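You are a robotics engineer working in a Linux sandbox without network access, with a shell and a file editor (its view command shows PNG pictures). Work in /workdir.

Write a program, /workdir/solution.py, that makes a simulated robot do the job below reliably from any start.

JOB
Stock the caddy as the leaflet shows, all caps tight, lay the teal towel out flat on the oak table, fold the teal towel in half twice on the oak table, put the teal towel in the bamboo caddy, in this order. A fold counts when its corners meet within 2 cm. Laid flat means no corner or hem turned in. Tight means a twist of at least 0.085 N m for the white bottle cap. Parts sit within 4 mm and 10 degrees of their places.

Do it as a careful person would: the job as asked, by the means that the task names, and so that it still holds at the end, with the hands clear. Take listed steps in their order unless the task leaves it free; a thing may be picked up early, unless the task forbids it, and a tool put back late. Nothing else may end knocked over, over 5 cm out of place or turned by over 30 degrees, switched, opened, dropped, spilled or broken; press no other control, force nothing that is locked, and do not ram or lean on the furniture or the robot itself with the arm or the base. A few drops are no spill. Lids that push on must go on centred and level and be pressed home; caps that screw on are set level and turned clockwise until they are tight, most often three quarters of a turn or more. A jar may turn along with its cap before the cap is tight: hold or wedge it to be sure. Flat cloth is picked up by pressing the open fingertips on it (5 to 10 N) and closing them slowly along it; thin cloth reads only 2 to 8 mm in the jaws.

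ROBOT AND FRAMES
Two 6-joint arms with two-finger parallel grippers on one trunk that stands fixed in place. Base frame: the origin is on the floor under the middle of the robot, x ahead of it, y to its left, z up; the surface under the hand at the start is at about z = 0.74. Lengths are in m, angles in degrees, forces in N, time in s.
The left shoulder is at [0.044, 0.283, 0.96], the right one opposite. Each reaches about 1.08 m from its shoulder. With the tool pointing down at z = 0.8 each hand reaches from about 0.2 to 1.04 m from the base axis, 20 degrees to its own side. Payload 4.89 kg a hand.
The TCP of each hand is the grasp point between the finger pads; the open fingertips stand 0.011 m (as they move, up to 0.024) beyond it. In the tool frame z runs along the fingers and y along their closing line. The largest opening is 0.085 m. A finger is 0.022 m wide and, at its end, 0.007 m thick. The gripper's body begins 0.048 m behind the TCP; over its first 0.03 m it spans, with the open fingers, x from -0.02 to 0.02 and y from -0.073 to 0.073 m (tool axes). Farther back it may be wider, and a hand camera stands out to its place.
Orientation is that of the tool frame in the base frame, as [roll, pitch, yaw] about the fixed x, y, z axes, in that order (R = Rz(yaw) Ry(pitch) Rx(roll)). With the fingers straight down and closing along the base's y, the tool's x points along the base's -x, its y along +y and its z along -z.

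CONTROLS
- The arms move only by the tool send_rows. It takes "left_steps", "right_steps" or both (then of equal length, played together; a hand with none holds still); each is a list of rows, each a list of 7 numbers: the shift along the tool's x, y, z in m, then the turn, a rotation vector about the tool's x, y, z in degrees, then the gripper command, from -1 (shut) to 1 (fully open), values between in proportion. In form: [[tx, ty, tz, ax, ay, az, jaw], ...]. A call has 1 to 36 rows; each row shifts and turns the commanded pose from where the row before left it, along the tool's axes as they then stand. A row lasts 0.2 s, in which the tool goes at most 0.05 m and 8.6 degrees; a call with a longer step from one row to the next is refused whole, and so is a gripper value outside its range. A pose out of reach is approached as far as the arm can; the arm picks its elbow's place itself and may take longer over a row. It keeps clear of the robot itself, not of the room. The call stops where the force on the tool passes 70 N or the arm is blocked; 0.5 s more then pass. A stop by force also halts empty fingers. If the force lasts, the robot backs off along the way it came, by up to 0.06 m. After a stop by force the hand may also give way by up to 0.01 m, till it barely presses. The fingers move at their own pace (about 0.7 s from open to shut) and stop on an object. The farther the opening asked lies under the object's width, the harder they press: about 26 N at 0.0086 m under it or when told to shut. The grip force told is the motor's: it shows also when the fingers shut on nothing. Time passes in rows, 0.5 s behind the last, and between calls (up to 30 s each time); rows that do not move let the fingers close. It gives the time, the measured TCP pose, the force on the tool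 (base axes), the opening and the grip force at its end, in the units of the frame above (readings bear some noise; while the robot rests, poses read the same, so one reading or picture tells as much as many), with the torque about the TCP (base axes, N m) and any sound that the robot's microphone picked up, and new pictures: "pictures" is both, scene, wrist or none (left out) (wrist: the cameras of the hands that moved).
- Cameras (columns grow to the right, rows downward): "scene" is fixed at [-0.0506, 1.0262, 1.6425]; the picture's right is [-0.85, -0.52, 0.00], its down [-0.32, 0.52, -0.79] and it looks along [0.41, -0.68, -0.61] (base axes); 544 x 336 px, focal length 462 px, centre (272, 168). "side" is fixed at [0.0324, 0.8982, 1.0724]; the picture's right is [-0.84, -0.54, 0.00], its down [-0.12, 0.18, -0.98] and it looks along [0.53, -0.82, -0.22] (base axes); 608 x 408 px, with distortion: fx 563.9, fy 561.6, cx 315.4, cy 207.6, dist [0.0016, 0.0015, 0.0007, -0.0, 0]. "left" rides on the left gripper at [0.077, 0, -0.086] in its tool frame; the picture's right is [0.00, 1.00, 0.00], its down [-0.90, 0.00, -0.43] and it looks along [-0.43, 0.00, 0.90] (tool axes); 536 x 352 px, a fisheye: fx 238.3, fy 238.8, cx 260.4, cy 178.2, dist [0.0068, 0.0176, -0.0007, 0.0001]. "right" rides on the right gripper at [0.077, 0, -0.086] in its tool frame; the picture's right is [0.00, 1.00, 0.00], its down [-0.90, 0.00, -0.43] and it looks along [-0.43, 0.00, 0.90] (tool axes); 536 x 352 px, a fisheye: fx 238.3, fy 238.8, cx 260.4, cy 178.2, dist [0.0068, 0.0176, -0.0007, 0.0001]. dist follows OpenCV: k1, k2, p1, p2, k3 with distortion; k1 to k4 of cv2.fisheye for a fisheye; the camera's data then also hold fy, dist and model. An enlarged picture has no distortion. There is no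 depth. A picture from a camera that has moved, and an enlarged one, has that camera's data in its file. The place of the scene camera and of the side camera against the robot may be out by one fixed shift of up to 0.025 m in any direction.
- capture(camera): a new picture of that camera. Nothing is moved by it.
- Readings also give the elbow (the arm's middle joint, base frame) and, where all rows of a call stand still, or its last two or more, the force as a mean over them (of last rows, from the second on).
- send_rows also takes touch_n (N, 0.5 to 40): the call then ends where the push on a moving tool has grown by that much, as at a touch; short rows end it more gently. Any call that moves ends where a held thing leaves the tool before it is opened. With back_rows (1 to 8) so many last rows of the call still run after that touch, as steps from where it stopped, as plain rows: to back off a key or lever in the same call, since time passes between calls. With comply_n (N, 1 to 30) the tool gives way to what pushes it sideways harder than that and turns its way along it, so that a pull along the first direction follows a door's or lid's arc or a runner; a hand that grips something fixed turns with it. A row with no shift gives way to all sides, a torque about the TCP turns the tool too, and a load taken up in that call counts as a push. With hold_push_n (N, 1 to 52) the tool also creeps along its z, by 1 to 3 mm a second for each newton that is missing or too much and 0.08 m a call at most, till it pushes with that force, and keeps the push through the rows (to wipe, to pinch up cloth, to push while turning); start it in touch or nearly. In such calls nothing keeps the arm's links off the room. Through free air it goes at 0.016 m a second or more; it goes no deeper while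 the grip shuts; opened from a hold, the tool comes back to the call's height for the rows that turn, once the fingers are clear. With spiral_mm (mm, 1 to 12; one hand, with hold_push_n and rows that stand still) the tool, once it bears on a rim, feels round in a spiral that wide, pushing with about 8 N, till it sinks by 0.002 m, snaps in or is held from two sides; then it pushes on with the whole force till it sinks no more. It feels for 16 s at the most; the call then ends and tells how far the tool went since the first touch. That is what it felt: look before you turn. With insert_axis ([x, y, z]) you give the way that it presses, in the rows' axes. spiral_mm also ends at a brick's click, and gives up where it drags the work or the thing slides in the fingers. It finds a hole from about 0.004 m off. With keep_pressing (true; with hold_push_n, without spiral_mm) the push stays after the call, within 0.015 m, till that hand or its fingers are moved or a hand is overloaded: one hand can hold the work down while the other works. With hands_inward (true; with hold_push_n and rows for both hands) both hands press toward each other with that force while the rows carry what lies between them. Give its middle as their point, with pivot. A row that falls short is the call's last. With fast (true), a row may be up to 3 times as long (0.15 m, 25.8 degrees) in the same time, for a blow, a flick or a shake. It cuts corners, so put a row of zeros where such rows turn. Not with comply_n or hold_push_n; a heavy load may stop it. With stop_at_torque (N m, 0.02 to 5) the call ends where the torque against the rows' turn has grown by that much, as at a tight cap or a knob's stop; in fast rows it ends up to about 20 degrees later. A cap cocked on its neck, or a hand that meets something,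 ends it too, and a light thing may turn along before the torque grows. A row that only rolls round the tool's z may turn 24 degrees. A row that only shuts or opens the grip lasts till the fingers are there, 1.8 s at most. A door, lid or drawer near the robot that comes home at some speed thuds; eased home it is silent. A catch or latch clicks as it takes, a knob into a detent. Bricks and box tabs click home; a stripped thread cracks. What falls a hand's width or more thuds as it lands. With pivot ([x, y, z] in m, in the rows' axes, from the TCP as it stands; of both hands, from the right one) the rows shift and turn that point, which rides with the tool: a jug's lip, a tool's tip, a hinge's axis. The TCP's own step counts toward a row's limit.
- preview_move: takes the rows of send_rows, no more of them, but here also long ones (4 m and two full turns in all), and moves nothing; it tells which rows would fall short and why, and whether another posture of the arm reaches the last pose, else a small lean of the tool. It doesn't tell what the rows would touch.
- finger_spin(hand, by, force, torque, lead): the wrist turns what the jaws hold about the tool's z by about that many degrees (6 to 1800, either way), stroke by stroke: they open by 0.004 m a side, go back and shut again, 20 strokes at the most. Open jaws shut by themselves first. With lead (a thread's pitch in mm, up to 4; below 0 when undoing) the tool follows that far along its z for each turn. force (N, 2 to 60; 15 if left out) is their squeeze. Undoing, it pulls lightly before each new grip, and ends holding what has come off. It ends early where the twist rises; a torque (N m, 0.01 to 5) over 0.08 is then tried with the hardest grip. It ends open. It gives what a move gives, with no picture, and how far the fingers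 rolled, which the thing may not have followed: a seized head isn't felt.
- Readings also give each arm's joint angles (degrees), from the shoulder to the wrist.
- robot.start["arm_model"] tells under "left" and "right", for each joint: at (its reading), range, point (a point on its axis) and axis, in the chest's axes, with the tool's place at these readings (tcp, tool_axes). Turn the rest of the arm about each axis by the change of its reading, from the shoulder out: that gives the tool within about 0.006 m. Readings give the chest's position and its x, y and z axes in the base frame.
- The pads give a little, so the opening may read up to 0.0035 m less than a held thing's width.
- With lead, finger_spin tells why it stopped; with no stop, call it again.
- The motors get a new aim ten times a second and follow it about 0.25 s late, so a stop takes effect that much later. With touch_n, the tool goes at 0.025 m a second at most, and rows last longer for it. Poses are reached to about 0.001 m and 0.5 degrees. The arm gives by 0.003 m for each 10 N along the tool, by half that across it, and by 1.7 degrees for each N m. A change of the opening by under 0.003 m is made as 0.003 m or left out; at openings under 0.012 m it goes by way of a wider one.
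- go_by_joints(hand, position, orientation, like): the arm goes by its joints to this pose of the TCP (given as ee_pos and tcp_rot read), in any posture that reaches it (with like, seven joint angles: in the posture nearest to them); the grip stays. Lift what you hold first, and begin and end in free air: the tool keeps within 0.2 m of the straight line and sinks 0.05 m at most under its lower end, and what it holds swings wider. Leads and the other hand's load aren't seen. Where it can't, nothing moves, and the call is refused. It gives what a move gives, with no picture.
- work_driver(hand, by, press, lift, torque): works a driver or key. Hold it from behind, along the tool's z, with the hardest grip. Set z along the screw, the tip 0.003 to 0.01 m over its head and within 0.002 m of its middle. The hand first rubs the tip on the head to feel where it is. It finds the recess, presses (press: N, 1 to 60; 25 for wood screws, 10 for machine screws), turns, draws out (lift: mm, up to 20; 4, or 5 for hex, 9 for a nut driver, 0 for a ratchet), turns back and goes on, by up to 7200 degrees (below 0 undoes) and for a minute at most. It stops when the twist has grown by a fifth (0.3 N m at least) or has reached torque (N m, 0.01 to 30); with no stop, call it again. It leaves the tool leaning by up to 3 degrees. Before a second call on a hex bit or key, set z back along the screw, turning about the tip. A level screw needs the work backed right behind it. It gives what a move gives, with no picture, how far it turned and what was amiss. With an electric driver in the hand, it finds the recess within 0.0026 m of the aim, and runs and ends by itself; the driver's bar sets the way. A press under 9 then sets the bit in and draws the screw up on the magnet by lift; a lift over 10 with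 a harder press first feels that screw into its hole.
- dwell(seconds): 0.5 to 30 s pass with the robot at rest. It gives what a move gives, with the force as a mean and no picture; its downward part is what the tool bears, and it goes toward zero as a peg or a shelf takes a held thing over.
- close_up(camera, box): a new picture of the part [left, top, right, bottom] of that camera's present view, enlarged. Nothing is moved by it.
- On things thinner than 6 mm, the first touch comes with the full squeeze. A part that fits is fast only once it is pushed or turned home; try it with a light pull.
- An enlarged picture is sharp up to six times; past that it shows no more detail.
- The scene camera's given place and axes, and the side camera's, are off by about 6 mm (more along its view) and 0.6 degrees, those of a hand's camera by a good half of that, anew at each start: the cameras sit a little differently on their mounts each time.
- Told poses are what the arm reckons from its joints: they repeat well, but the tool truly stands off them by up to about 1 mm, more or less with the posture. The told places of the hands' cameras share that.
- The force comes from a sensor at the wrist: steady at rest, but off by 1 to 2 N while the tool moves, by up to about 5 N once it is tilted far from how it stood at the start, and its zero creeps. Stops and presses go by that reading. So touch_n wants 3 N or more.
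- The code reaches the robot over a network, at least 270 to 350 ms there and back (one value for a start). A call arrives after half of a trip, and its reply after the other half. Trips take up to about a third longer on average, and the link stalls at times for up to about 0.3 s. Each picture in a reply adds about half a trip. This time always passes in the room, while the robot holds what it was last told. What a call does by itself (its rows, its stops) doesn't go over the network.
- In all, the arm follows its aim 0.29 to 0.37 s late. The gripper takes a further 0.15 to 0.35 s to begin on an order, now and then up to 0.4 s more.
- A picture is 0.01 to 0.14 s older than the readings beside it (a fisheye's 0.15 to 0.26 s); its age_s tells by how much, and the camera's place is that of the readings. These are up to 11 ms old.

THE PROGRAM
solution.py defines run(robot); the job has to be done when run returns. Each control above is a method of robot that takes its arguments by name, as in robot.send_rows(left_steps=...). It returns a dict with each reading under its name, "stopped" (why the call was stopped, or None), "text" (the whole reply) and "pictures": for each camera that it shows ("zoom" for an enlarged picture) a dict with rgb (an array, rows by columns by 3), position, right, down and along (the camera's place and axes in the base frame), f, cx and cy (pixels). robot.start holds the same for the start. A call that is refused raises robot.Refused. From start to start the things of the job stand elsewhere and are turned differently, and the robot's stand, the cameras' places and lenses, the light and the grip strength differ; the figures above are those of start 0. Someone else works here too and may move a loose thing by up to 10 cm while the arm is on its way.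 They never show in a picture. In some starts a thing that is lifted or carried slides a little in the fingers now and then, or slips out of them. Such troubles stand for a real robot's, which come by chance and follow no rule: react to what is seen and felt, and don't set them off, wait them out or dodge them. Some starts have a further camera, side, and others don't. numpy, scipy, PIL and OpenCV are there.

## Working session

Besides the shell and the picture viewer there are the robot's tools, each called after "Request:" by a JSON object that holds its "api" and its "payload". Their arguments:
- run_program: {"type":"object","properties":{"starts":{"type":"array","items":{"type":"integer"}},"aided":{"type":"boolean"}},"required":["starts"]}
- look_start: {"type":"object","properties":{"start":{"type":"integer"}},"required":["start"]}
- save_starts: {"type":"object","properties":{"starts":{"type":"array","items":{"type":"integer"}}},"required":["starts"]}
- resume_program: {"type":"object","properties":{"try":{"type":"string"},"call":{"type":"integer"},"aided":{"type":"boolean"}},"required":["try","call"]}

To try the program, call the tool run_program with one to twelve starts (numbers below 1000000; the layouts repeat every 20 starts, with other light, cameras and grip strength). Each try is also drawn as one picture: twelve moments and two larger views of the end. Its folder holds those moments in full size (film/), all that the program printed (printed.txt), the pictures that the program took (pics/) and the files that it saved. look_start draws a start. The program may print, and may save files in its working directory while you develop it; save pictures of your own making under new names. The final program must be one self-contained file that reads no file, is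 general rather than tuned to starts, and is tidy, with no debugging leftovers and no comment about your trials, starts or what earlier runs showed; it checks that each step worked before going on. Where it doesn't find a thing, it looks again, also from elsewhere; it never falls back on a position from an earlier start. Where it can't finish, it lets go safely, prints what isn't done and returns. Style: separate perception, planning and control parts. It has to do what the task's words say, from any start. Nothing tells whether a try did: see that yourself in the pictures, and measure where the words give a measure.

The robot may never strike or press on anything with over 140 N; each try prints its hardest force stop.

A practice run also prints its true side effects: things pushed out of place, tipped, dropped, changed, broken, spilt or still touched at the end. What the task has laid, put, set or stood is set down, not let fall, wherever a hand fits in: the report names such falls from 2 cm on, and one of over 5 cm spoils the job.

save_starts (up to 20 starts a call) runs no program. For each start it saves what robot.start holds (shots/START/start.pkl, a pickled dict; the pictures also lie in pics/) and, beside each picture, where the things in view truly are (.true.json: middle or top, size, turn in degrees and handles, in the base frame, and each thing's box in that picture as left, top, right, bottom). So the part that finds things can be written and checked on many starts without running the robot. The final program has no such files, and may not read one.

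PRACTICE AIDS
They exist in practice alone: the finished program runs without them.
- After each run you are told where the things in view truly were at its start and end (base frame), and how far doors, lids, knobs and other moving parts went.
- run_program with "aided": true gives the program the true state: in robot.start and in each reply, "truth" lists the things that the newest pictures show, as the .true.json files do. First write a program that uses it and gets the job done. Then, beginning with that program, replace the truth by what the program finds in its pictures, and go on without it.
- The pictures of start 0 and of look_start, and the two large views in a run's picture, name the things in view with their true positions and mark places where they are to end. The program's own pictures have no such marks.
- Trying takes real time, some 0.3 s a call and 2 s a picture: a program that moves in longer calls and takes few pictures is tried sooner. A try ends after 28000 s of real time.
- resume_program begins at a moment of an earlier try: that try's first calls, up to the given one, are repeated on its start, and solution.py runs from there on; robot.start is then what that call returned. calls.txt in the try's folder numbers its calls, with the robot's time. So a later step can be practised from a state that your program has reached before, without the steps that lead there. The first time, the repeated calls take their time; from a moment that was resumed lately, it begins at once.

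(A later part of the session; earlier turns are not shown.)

```bash
cd /workdir && ls && wc -l src/* && cat mk.sh && cat st.sh && cat lg.sh
```

```text
an1.py
an2.py
build.sh
dev
dl.py
e1.py
e10.py
e11.py
e12.py
e2.py
e3.py
e4.py
e5.py
e6.py
e7.py
e8.py
e9.py
ev.py
fl.py
lg.sh
lib.py
log.txt
mk.sh
mont.py
mounts.pkl
o01.png
o02.png
o03.png
o04.png
o05.png
o06.png
om.py
om2.py
om3.py
pics
runs
rv.sh
shots
solution.py
src
st.sh
start0
t1.py
tr.py
tr2.py
v
vw.py
xv.sh
zs.py
  204 src/a_head.py
  203 src/b_see.py
  137 src/c_parts.py
   43 src/d_table.py
  133 src/e_towel.py
  118 src/f_plan.py
  229 src/g_towel.py
  128 src/h_ctrl.py
  418 src/i_stock.py
  288 src/j_towel.py
   30 src/k_run.py
 1931 total
#!/bin/bash
# src/*.py + given dev files -> solution.py
cd /workdir; for f in src/*.py "${@/#/dev/}"; do cat $f; echo; echo; done | python3 -c "
import sys,re; print(re.sub(r'\n{4,}','\n\n\n',sys.stdin.read()).rstrip())" > solution.py; python3 -c "import solution"
#!/bin/bash
# st.sh RUN pattern width
for d in runs/$1_start*; do echo "${d#*_start}: $(grep -c '== spread\|== pull' $d/log.txt) moves"; grep -E "${2:-FOLD|STOW|PRINT|Error}" $d/log.txt | sed -E 's/ +/ /g' | cut -c1-${3:-200}; done
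#!/bin/bash
# lg.sh RUN_START [from to width]
f=$1; [ -f "$f" ] || f=$(ls -d runs/*_start$1* | tail -1)/log.txt
sed -E 's/ +/ /g; s/STOP:stopped in row ([0-9]+) \((left|right) hand\): the force on the tool ch[^;]*/TOUCH/; s/np.float64//g; s/array//g; s/(\.[0-9]{4})[0-9]+/\1/g; s/hold_push_n/push/; s/touch_n/tch/' "$f" | sed -n "${2:-1},${3:-\$}p" | cut -c1-${4:-170}
```

```bash
cd /workdir && cat src/a_head.py src/b_see.py src/c_parts.py
```

```text
"""Stock the caddy, then flatten the teal towel, fold it twice and lay it in the caddy's tray.

The file has five parts: what is known about the things, perception, planning, control, and the
job's steps, which tie the others together. Lengths are in m, angles in degrees, forces in N.
"""
import itertools
from dataclasses import dataclass, field

import cv2
import numpy as np
from scipy import ndimage
from scipy.spatial.transform import Rotation

# ======================================================================================
# The things of the job
# ======================================================================================

TABLE_Z = 0.74
CADDY_TOP_Z = TABLE_Z + 0.032
CADDY_FLOOR_Z = TABLE_Z + 0.010
TOWEL_SIDE = 0.30

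# Rectangles (middle, half sizes) in the caddy's frame, whose x runs from the tray to the pockets.
CADDY_BODY = ((0.0, 0.0), (0.145, 0.105))
TRAY = ((-0.040, 0.0), (0.097, 0.097))
POCKETS = {
    "brush": ((0.105, -0.070), (0.0132, 0.0132)),
    "jar": ((0.105, 0.0), (0.0302, 0.0302)),
    "bottle": ((0.105, 0.066), (0.0232, 0.0232)),
}


@dataclass(frozen=True)
class Part:
    """A solid of revolution that stands on its foot."""
    name: str
    profile: tuple       # (radius, height) from the foot to the top
    rims: tuple          # which points of the profile are sharp rims
    face: int            # which of them bounds the face that shows from above
    tint: tuple          # that face's log(G/R) and log(B/G)
    grip_height: float   # of the grasp point over the foot
    grip_width: float

    @property
    def tinted(self):
        """Whether its flanks stand out from wood by their colour."""
        return self.name in ("brush", "bottle", "cover")

    @property
    def height(self):
        return self.profile[-1][1]

    @property
    def radius(self):
        return max(radius for radius, _ in self.profile)


BRUSH = Part("brush", ((0.011, 0.0), (0.011, 0.045), (0.0095, 0.060), (0.013, 0.077), (0.0108, 0.077),
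                       (0.0108, 0.092), (0.008, 0.094)), (0, 3, 4, 5), 5, (-0.05, -0.07), 0.060, 0.025)
JAR = Part("jar", ((0.028, 0.0), (0.028, 0.059), (0.0255, 0.059), (0.0255, 0.0655), (0.0233, 0.0665)),
           (0, 1, 3, 4), 4, (-0.03, -0.05), 0.055, 0.056)
BOTTLE = Part("bottle", ((0.021, 0.0), (0.021, 0.079), (0.009, 0.091), (0.009, 0.102)),
              (0, 1, 2, 3), 1, (0.25, 0.08), 0.068, 0.042)
COVER = Part("cover", ((0.014, 0.0), (0.0138, 0.025), (0.011, 0.027)), (0, 1), 1, (-0.48, 0.13), 0.030, 0.028)
LID = Part("lid", ((0.029, 0.0), (0.0288, 0.014)), (0, 1), 1, (-0.21, -0.35), 0.0225, 0.058)
CAP = Part("cap", ((0.0125, 0.0), (0.0125, 0.018)), (0, 1), 1, (-0.03, -0.04), 0.0265, 0.025)

BODIES = (BRUSH, JAR, BOTTLE)
CLOSURES = (COVER, LID, CAP)
# The body that each closure goes on, and the height of its foot over that body's when it is home.
SEATS = {COVER: (BRUSH, 0.075), LID: (JAR, 0.058), CAP: (BOTTLE, 0.090)}
CAP_TWIST = 0.15      # N m at the wrist: a margin over the 0.085 that counts as tight


class Setback(Exception):
    """A step did not go as it should."""


# ======================================================================================
# Geometry
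# ======================================================================================

def vec(*items):
    return np.hstack(items).astype(float)


def unit(v):
    return v / (np.linalg.norm(v, axis=-1, keepdims=True) + 1e-12)


def dist(a, b):
    return np.linalg.norm(np.subtract(a, b), axis=-1)


def cross2(a, b):
    return a[..., 0] * b[..., 1] - a[..., 1] * b[..., 0]


def left_of(d):
    return np.stack([-d[..., 1], d[..., 0]], -1)


def heading(degrees):
    return np.stack([np.cos(np.radians(degrees)), np.sin(np.radians(degrees))], -1)


def bearing(d):
    return np.degrees(np.arctan2(d[..., 1], d[..., 0]))


def wrap(degrees, period=360):
    return (degrees + period / 2) % period - period / 2


def at_height(xy, z):
    xy = np.asarray(xy, float)
    return np.concatenate([xy[..., :2], np.full(xy.shape[:-1] + (1,), float(z))], -1)


def turn(axis, degrees):
    return Rotation.from_rotvec(np.multiply(axis, degrees), degrees=True).as_matrix()


def downward(yaw=0.0, pitch=0.0):
    """Tool axes with the fingers down; at yaw 0 they close along y, with the camera nearest the robot."""
    return turn((0, 0, 1), yaw) @ turn((0, 1, 0), pitch) @ np.diag([-1.0, 1.0, -1.0])


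def leaned(direction, degrees):
    """The turn that tips the top of the tool toward this direction."""
    return turn(vec(left_of(direction), 0), degrees)


def yaw_of(axes):
    return wrap(bearing(axes[:2, 1]) - 90)


def tip_length(opening):
    """How far the fingertips stand beyond the grasp point."""
    return 0.024 - 0.013 * (opening / 0.085) ** 2.5


class Grid:
    """Square cells over a rectangle of the base frame's x-y plane; rows run along x."""

    def __init__(self, low, high, cell):
        self.low, self.cell = vec(low), cell
        axes = [np.arange(a, b + cell / 2, cell) for a, b in zip(low, high)]
        self.xy = np.stack(np.meshgrid(*axes, indexing="ij"), -1)
        self.shape = self.xy.shape[:2]

    @classmethod
    def around(cls, middle, half, cell):
        return cls(vec(middle[:2]) - half, vec(middle[:2]) + half, cell)

    def read(self, values, xy):
        """The values at these places; outside, those of the nearest cell."""
        index = np.clip(np.rint((xy - self.low) / self.cell).astype(int), 0, np.subtract(self.shape, 1))
        return values[index[..., 0], index[..., 1]]

    def offsets(self, radius):
        """The offsets of a square kernel's cells from its middle."""
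        steps = np.arange(-int(radius / self.cell) - 1, int(radius / self.cell) + 2) * self.cell
        return np.stack(np.meshgrid(steps, steps, indexing="ij"), -1)

    def ring_mean(self, values, inner, outer):
        r = np.linalg.norm(self.offsets(outer), axis=-1)
        kernel = ((r >= inner) & (r <= outer)).astype(np.float32)
        return cv2.filter2D(values.astype(np.float32), -1, kernel / kernel.sum())


@dataclass
class Caddy:
    middle: np.ndarray
    yaw: float

    @property
    def axes(self):
        return np.array([heading(self.yaw), heading(self.yaw + 90)])

    def place(self, local):
        return self.middle + np.asarray(local) @ self.axes

    def pocket(self, part):
        return self.place(POCKETS[part.name][0])

    def gap(self, xy):
        """The distance of these places from the caddy's outside, 0 within it."""
        local = np.abs((xy - self.middle) @ self.axes.T)
        return np.linalg.norm(np.maximum(local - CADDY_BODY[1], 0), axis=-1)


@dataclass
class Hold:
    """How a part sits in the hand: its foot in the tool's frame, and the tool's pitch that sets it upright."""
    part: Part
    foot: np.ndarray
    pitch: float

    def pose_for(self, foot, yaw):
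        axes = downward(yaw, self.pitch)
        return foot - axes @ self.foot, axes


# ======================================================================================
# Perception: pictures
# ======================================================================================

OAK_TINT = np.array([-0.22, -0.33])   # log(G/R), log(B/G) of the table top in neutral light


def ramp(value, zero, one):
    return np.clip((value - zero) / (one - zero), 0.0, 1.0)


def picture_axes(picture):
    axes = np.array([picture["right"], picture["down"], picture["along"]], float).T
    return Rotation.from_matrix(axes).as_matrix()


class Mount:
    """Where a hand's camera sits: as told, and its error (shift, turn), both in the camera's axes."""

    def __init__(self, picture, tool_pos):
        self.lever = (np.asarray(picture["position"], float) - tool_pos) @ picture_axes(picture)
        self.error = np.zeros(6)


class View:
    """A hand camera's picture, placed by the tool's pose and the camera's mount."""

    def __init__(self, picture, tool_pos, tool_rot, opening, mount, cast=None):
        self.picture, self.mount, self.told_axes = picture, mount, picture_axes(picture)
        self.tool_pos, self.tool_rot, self.opening = tool_pos, tool_rot, opening
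        self.fisheye = picture.get("model") == "fisheye"
        rgb = picture["rgb"].astype(np.float32)
        self.rgb = cv2.GaussianBlur(rgb, (0, 0), 0.6 if self.fisheye else 1.2)
        self.cast = self._colour_cast() if cast is None else cast

    def _colour_cast(self):
        log = np.log(self.rgb[::4, ::4].reshape(-1, 3) + 4)
        tint = np.diff(log[log[:, 1] > 4.0], axis=1) - OAK_TINT
        cast = np.zeros(2)
        for window in (0.16, 0.10, 0.07):
            wood = tint[np.linalg.norm(tint - cast, axis=1) < window]
            if len(wood) > 200:
                cast = np.median(wood, axis=0)
        return cast

    @property
    def position(self):
        return self.tool_pos + self.told_axes @ (self.mount.lever + self.mount.error[:3])

    def project(self, points):
        axes = self.told_axes @ Rotation.from_rotvec(self.mount.error[3:]).as_matrix()
        x, y, z = np.moveaxis((points - self.position) @ axes, -1, 0)
        lens = self.picture
        if self.fisheye:
            r = np.hypot(x, y) + 1e-12
            angle = np.arctan2(r, z)
            scale = angle * np.polyval([*lens["dist"][::-1], 1.0], angle ** 2) / r
        else:
            scale = 1 / np.maximum(z, 1e-6)
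        return np.stack([lens["f"] * x * scale + lens["cx"] - 0.5,
                         lens.get("fy", lens["f"]) * y * scale + lens["cy"] - 0.5], -1)

    def pixel_size(self, points):
        """The length that the finest detail of the picture spans at these points."""
        return dist(points, self.position) / self.picture["f"] * (1.0 if self.fisheye else 2.0)

    def sees(self, points):
        """Whether the points are in the picture and not behind the hand's own fingers."""
        pixel = self.project(points)
        size = np.array(self.rgb.shape[1::-1])
        seen = np.all((pixel > 3) & (pixel < size - 4), axis=-1)
        if self.fisheye:
            seen &= dist(pixel, size / 2) < 0.47 * size[0]
        eye = (self.position - self.tool_pos) @ self.tool_rot
        ray = (points - self.position) @ self.tool_rot
        for side in (0.012, -0.012):
            share = (side - eye[0]) / np.minimum(ray[..., 0], -1e-9)
            outward = np.abs(eye[1] + share * ray[..., 1]) - self.opening / 2
            back = tip_length(self.opening) + 0.003 - (eye[2] + share * ray[..., 2])
            finger = (outward > -0.003) & (back > 0) & (outward < 0.014 + 1.2 * back)
            seen &= ~((share < 1) & (finger | (back > 0.07)))
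        return seen

    def sample(self, points):
        pixel = self.project(points).astype(np.float32)
        flat = pixel.reshape(-1, 2)
        flat = np.pad(flat, ((0, -len(flat) % 1024), (0, 0))).reshape(-1, 1024, 2)
        rgb = cv2.remap(self.rgb, flat, None, cv2.INTER_LINEAR, borderMode=cv2.BORDER_REPLICATE)
        return rgb.reshape(-1, 3)[:pixel.size // 2].reshape(pixel.shape[:-1] + (3,))

    def tint(self, rgb):
        return np.diff(np.log(rgb + 4), axis=-1) - self.cast

    def contrast(self, points, normals):
        """The colour steps against the normals at points (places, trials, 3), as shares of each place's brightness."""
        step = normals * self.pixel_size(points)[..., None]
        inner, outer = self.sample(points - step), self.sample(points + step)
        return (inner - outer) / (0.5 * (inner + outer).mean((1, 2), keepdims=True) + 20)


# ======================================================================================
# Perception: the caddy, and the cameras' mounts
# ======================================================================================

def robust_fit(misfit, values, scale, pull):
    """Least squares that discounts errors beyond `scale`; `pull` draws each value toward zero."""
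    for _ in range(4):
        error = misfit(values)
        slopes = np.stack([(misfit(values + step) - error) * 100 for step in np.eye(len(values)) / 100], -1)
        weighted = slopes.T / (1 + (error / scale) ** 2)
        stiffness = weighted @ slopes + np.diag(pull + 1e-6)
        values = values - np.linalg.solve(stiffness, weighted @ error + pull * values)
    return values


def caddy_edges(spacing):
    """Points on the borders of the caddy's top face, and the directions in which that face ends."""
    points, normals = [], []
    for (middle, half), sense in [(CADDY_BODY, 1), (TRAY, -1)] + [(p, -1) for p in POCKETS.values()]:
        for side in np.array([(1, 0), (0, 1), (-1, 0), (0, -1)], float):
            span = abs(left_of(side) @ half) - 0.004
            for along in np.linspace(-span, span, max(3, int(2 * span / spacing))):
                points.append(middle + side * half + along * left_of(side))
                normals.append(sense * side)
    return np.array(points), np.array(normals)


def search_caddy(views, grid):
    """The caddy's rough pose: where the brightness steps at its height match its edges best."""
    slope, count = np.zeros(grid.shape + (2,)), np.zeros(grid.shape)
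    points = at_height(grid.xy, CADDY_TOP_Z)
    for view in views:
        rgb = view.sample(points)
        tint = view.tint(rgb) - OAK_TINT
        wooden = ndimage.binary_erosion((tint[..., 1] < 0.12) & (np.abs(tint[..., 0]) < 0.25), iterations=2)
        shade = np.log(rgb.mean(-1) + 10)
        steps = np.stack([ndimage.gaussian_filter(shade, 1.2, order=o) for o in ((1, 0), (0, 1))], -1)
        seen = view.sees(points)
        slope += np.clip(steps, -0.06, 0.06) * (seen & wooden)[..., None]
        count += seen
    slope = (slope / np.maximum(count, 1)[..., None]).astype(np.float32)
    edge_points, edge_normals = caddy_edges(0.004)
    reach = int(0.185 / grid.cell)
    best_score, best = -1.0, None
    for yaw in np.arange(-180, 180, 3.0):
        axes = Caddy(np.zeros(2), yaw).axes
        cells = np.rint(edge_points @ axes / grid.cell).astype(int) + reach
        kernel = np.zeros((2 * reach + 1, 2 * reach + 1, 2), np.float32)
        np.add.at(kernel, tuple(cells.T), -edge_normals @ axes)
        score = sum(cv2.filter2D(slope[..., k], -1, kernel[..., k], borderType=cv2.BORDER_CONSTANT)
                    for k in (0, 1))
        if score.max() > best_score:
            best_score, best = score.max(), Caddy(grid.xy.reshape(-1, 2)[score.argmax()], yaw)
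    return best


def measure_caddy_edges(view, caddy, window, standing):
    """Edges found near those of the model: model points, pixels, picture normals and weights."""
    local, outward = caddy_edges(0.004)
    points = at_height(caddy.place(local), CADDY_TOP_Z)
    normals = at_height(outward @ caddy.axes, 0)
    seen = view.sees(points - window * normals) & view.sees(points + window * normals)
    for part, foot in standing:
        seen &= ~hidden_by(part, foot, view.position, points, margin=0.004)
    shifts = np.linspace(-window, window, 41)
    line = points[:, None] + shifts[:, None] * normals[:, None]
    step = view.contrast(line, normals[:, None]).mean(-1)
    peak = step.argmax(1)
    strength = step.max(1)
    good = seen & (peak > 0) & (peak < len(shifts) - 1) & (strength > 0.04)
    crest = np.maximum(step - 0.8 * strength[:, None], 0) * (np.abs(np.arange(41) - peak[:, None]) <= 6)
    found = points + normals * (crest @ shifts / (crest.sum(1) + 1e-9))[:, None]
    pixels = view.project(found)
    across = left_of(unit(view.project(found + 0.001 * np.cross(normals, (0, 0, 1))) - pixels))
    return local[good], pixels[good], across[good], ramp(strength[good], 0.0, 0.2), seen.sum()


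def fit_caddy(views, caddy, standing=(), calibrate=False, windows=(0.006, 0.003, 0.002)):
    """Refines the caddy's pose and, if asked, the camera's mount. Also gives the share of edges that fit."""
    mount = views[0].mount
    prior = np.array([0.004, 0.004, 0.006, 0.007, 0.007, 0.007])

    def apply(values):
        if calibrate:
            mount.error = values[3:] * prior
        return Caddy(values[:2] / 100, values[2])

    def misfit(values):
        trial = apply(values)
        errors = [weight * np.sum((view.project(at_height(trial.place(local), CADDY_TOP_Z)) - pixels) * across, -1)
                  for view, (local, pixels, across, weight, _) in zip(views, edges)]
        return np.concatenate(errors)

    values = vec(caddy.middle * 100, caddy.yaw, mount.error / prior if calibrate else [])
    for window in windows:
        edges = [measure_caddy_edges(view, apply(values), window, standing) for view in views]
        if sum(len(found[0]) for found in edges) < 20:
            return caddy, 0.0
        values = robust_fit(misfit, values, scale=0.4, pull=vec(0, 0, 0, np.full(len(values) - 3, 1.0)))
    share = np.sum(np.abs(misfit(values)) < 0.6) / sum(found[-1] for found in edges)
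    return apply(values), share


# ======================================================================================
# Perception: the parts
# ======================================================================================

def hidden_by(part, foot, eye, points, margin=0.0):
    """Whether the upright part, grown by the margin, stands between the eye and the points."""
    radii, heights = np.array(part.profile).T
    levels = np.linspace(0, part.height, 40)
    share = (foot[2] + levels - eye[2]) / (points[:, 2:] - eye[2])
    crossing = eye[:2] + share[..., None] * (points[:, None, :2] - eye[:2])
    return np.any((share < 0.998) & (dist(crossing, foot[:2]) < np.interp(levels, heights, radii) + margin), axis=1)


def part_edges(part, foot, eye):
    """Points on the visible rims and flanks of the upright part, and the directions across them."""
    toward, reach = bearing(eye[:2] - foot[:2]), dist(eye[:2], foot[:2])
    points, tangents, outward = [], [], []
    for radius, height in [part.profile[k] for k in part.rims]:
        radial = heading(np.arange(0, 360, 7.5))
        points += list(at_height(radius * radial, height))
        tangents += list(at_height(left_of(radial), 0))
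        outward += list(at_height(radial, 0))
    for (r0, z0), (r1, z1) in zip(part.profile, part.profile[1:]):
        for z in np.arange(z0 + 0.0015, z1 - 0.001, 0.002):
            flare = (r1 - r0) / (z1 - z0)
            radius = r0 + flare * (z - z0)
            cosine = (radius + flare * (eye[2] - foot[2] - z)) / reach
            if abs(cosine) < 1:
                for radial in heading(toward + np.degrees(np.arccos(cosine)) * np.array([-1, 1])):
                    points.append(vec(radius * radial, z))
                    tangents.append(vec(flare * radial, 1))
                    outward.append(vec(radial, 0))
    points = foot + np.array(points)
    normals = unit(np.cross(tangents, points - eye))
    normals *= np.sign(np.sum(normals * outward, -1, keepdims=True))
    visible = ~hidden_by(part, foot, eye, points, margin=-0.0004)
    return points[visible], normals[visible]


def seen_edges(view, part, foot, standing):
    points, normals = part_edges(part, foot, view.position)
    seen = view.sees(points)
    for other, other_foot in standing:
        seen &= ~hidden_by(other, other_foot, view.position, points, margin=0.002)
    return points[seen], normals[seen]


def edge_support(view, points, normals, shifts):
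    """For each shift of an outline, the sum of the edge strengths along it."""
    if not len(points):
        return np.zeros(len(shifts))
    step = np.linalg.norm(view.contrast(points[:, None] + shifts, normals[:, None]), axis=-1)
    return np.sum(step / (step.max(1, keepdims=True) + 0.12), axis=0)


def colour_match(view, part, rgb):
    tolerance = 0.07 + 0.2 * np.hypot(*part.tint)
    return ramp(dist(view.tint(rgb), part.tint), 1.6 * tolerance, 0.8 * tolerance) * (rgb.max(-1) > 25)


def agreement(steps, floor):
    """How far the steps across an outline all point the same way, from 0 to 1."""
    return np.linalg.norm(np.mean(steps / (np.linalg.norm(steps, axis=-1, keepdims=True) + floor), axis=0))


def likeness(view, part, foot, standing=(), least=0.6):
    """How well the picture shows the part at this place, from 0 to 1; None where that place is hidden."""
    radius, height = part.profile[part.face]
    radial = at_height(heading(np.arange(0, 360, 10)), 0)
    rim, face = (foot + vec(0, 0, height) + share * radius * radial for share in (1.0, 0.6))
    seen = view.sees(rim)
    for other, other_foot in standing:
        seen &= ~hidden_by(other, other_foot, view.position, rim)
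    points, normals = seen_edges(view, part, foot, standing)
    if seen.mean() < least or len(points) < 20:
        return None
    pixel = normals * view.pixel_size(points)[:, None]
    steps = view.contrast(points[:, None] + np.arange(-3, 4)[:, None] * pixel[:, None], normals[:, None])
    strength = np.linalg.norm(steps, axis=-1)
    crest = strength[:, 2:5].max(1)
    edges = np.mean(ramp(crest, 0.03, 0.09) * ramp(crest / (strength.max(1) + 1e-6), 0.6, 0.95))
    closed = agreement(view.contrast(rim[seen, None], radial[seen, None])[:, 0], 0.04)
    beyond = 2 * (points + 0.0015 * normals) - view.position
    outer = ~hidden_by(part, foot, view.position, beyond)
    if part.tinted and outer.sum() > 10:
        inside, outside = (view.tint(view.sample((points + k * pixel)[outer])) for k in (-2, 2))
        closed = max(closed, agreement(inside - outside, 0.03))
    return np.sqrt(edges * colour_match(view, part, view.sample(face[seen])).mean()) * closed


def fit_part(views, part, foot, window, standing=()):
    """The part's foot, within the window round a guess, that the pictures' edges support best."""
    for half, cells in ((window, 8), (window / 4, 5), (window / 16, 4)):
        shifts = at_height(Grid.around((0, 0), half, half / cells).xy.reshape(-1, 2), 0)
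        support = sum(edge_support(view, *seen_edges(view, part, foot, standing), shifts) for view in views)
        foot = foot + shifts[support.argmax()] * (support.max() > 0)
    return foot


def slide_in_jaws(view, part, foot):
    """How far the held part has slid down from this place; 0 unless that fits the picture clearly better."""
    slides, sideways = np.arange(-0.003, 0.015, 0.0005), np.linspace(-0.003, 0.003, 13)
    points, normals = seen_edges(view, part, foot, ())
    support = np.array([edge_support(view, points, normals, np.outer(sideways, view.tool_rot[:, 0]) - vec(0, 0, slide)).max()
                        for slide in slides])
    return slides[support.argmax()] if support.max() > 1.1 * support[slides < 0.0035].max() else 0.0


def face_response(view, part, grid, foot_z):
    """How much each cell looks like the middle of the part's top face, and whether the view can tell."""
    radius, height = part.profile[part.face]
    points = at_height(grid.xy, foot_z + height)
    rgb = view.sample(points)
    log = np.log(rgb + 20)
    slopes = [ndimage.gaussian_filter(log, (0.8, 0.8, 0), order=order) for order in ((1, 0, 0), (0, 1, 0))]
    size = np.sqrt(sum((slope ** 2).sum(-1, keepdims=True) for slope in slopes)) + 0.04
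    offsets = grid.offsets(radius + grid.cell)
    ring = np.maximum(0, 1 - np.abs(np.linalg.norm(offsets, axis=-1) - radius) / grid.cell)
    kernel = (unit(offsets) * ring[..., None] / ring.sum()).astype(np.float32)
    rim = np.linalg.norm(sum(cv2.filter2D(slopes[k] / size, -1, kernel[..., k]) for k in (0, 1)), axis=-1)
    colour = grid.ring_mean(colour_match(view, part, rgb), 0, 0.75 * radius)
    return rim * colour, grid.ring_mean(view.sees(points), 0, radius) > 0.8


def search_part(views, part, grid, allowed, standing=(), foot_z=TABLE_Z):
    """Places where the part may stand, with their likeness, the best first."""
    responses, seen = map(np.array, zip(*(face_response(view, part, grid, foot_z) for view in views)))
    score = allowed * (responses * seen).sum(0) / (seen.sum(0) + 0.5)
    found = []
    for _ in range(6):
        xy = grid.xy.reshape(-1, 2)[score.argmax()]
        if score.max() > 0.05:
            score[dist(grid.xy, xy) < 0.015] = 0
            foot = fit_part(views, part, at_height(xy, foot_z), 0.004, standing)
            marks = [m for m in (likeness(view, part, foot, standing) for view in views) if m is not None]
            found.append((sum(marks) / max(len(marks), min(len(views), 1.5)), foot))
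    return sorted(found, key=lambda item: -item[0])
```

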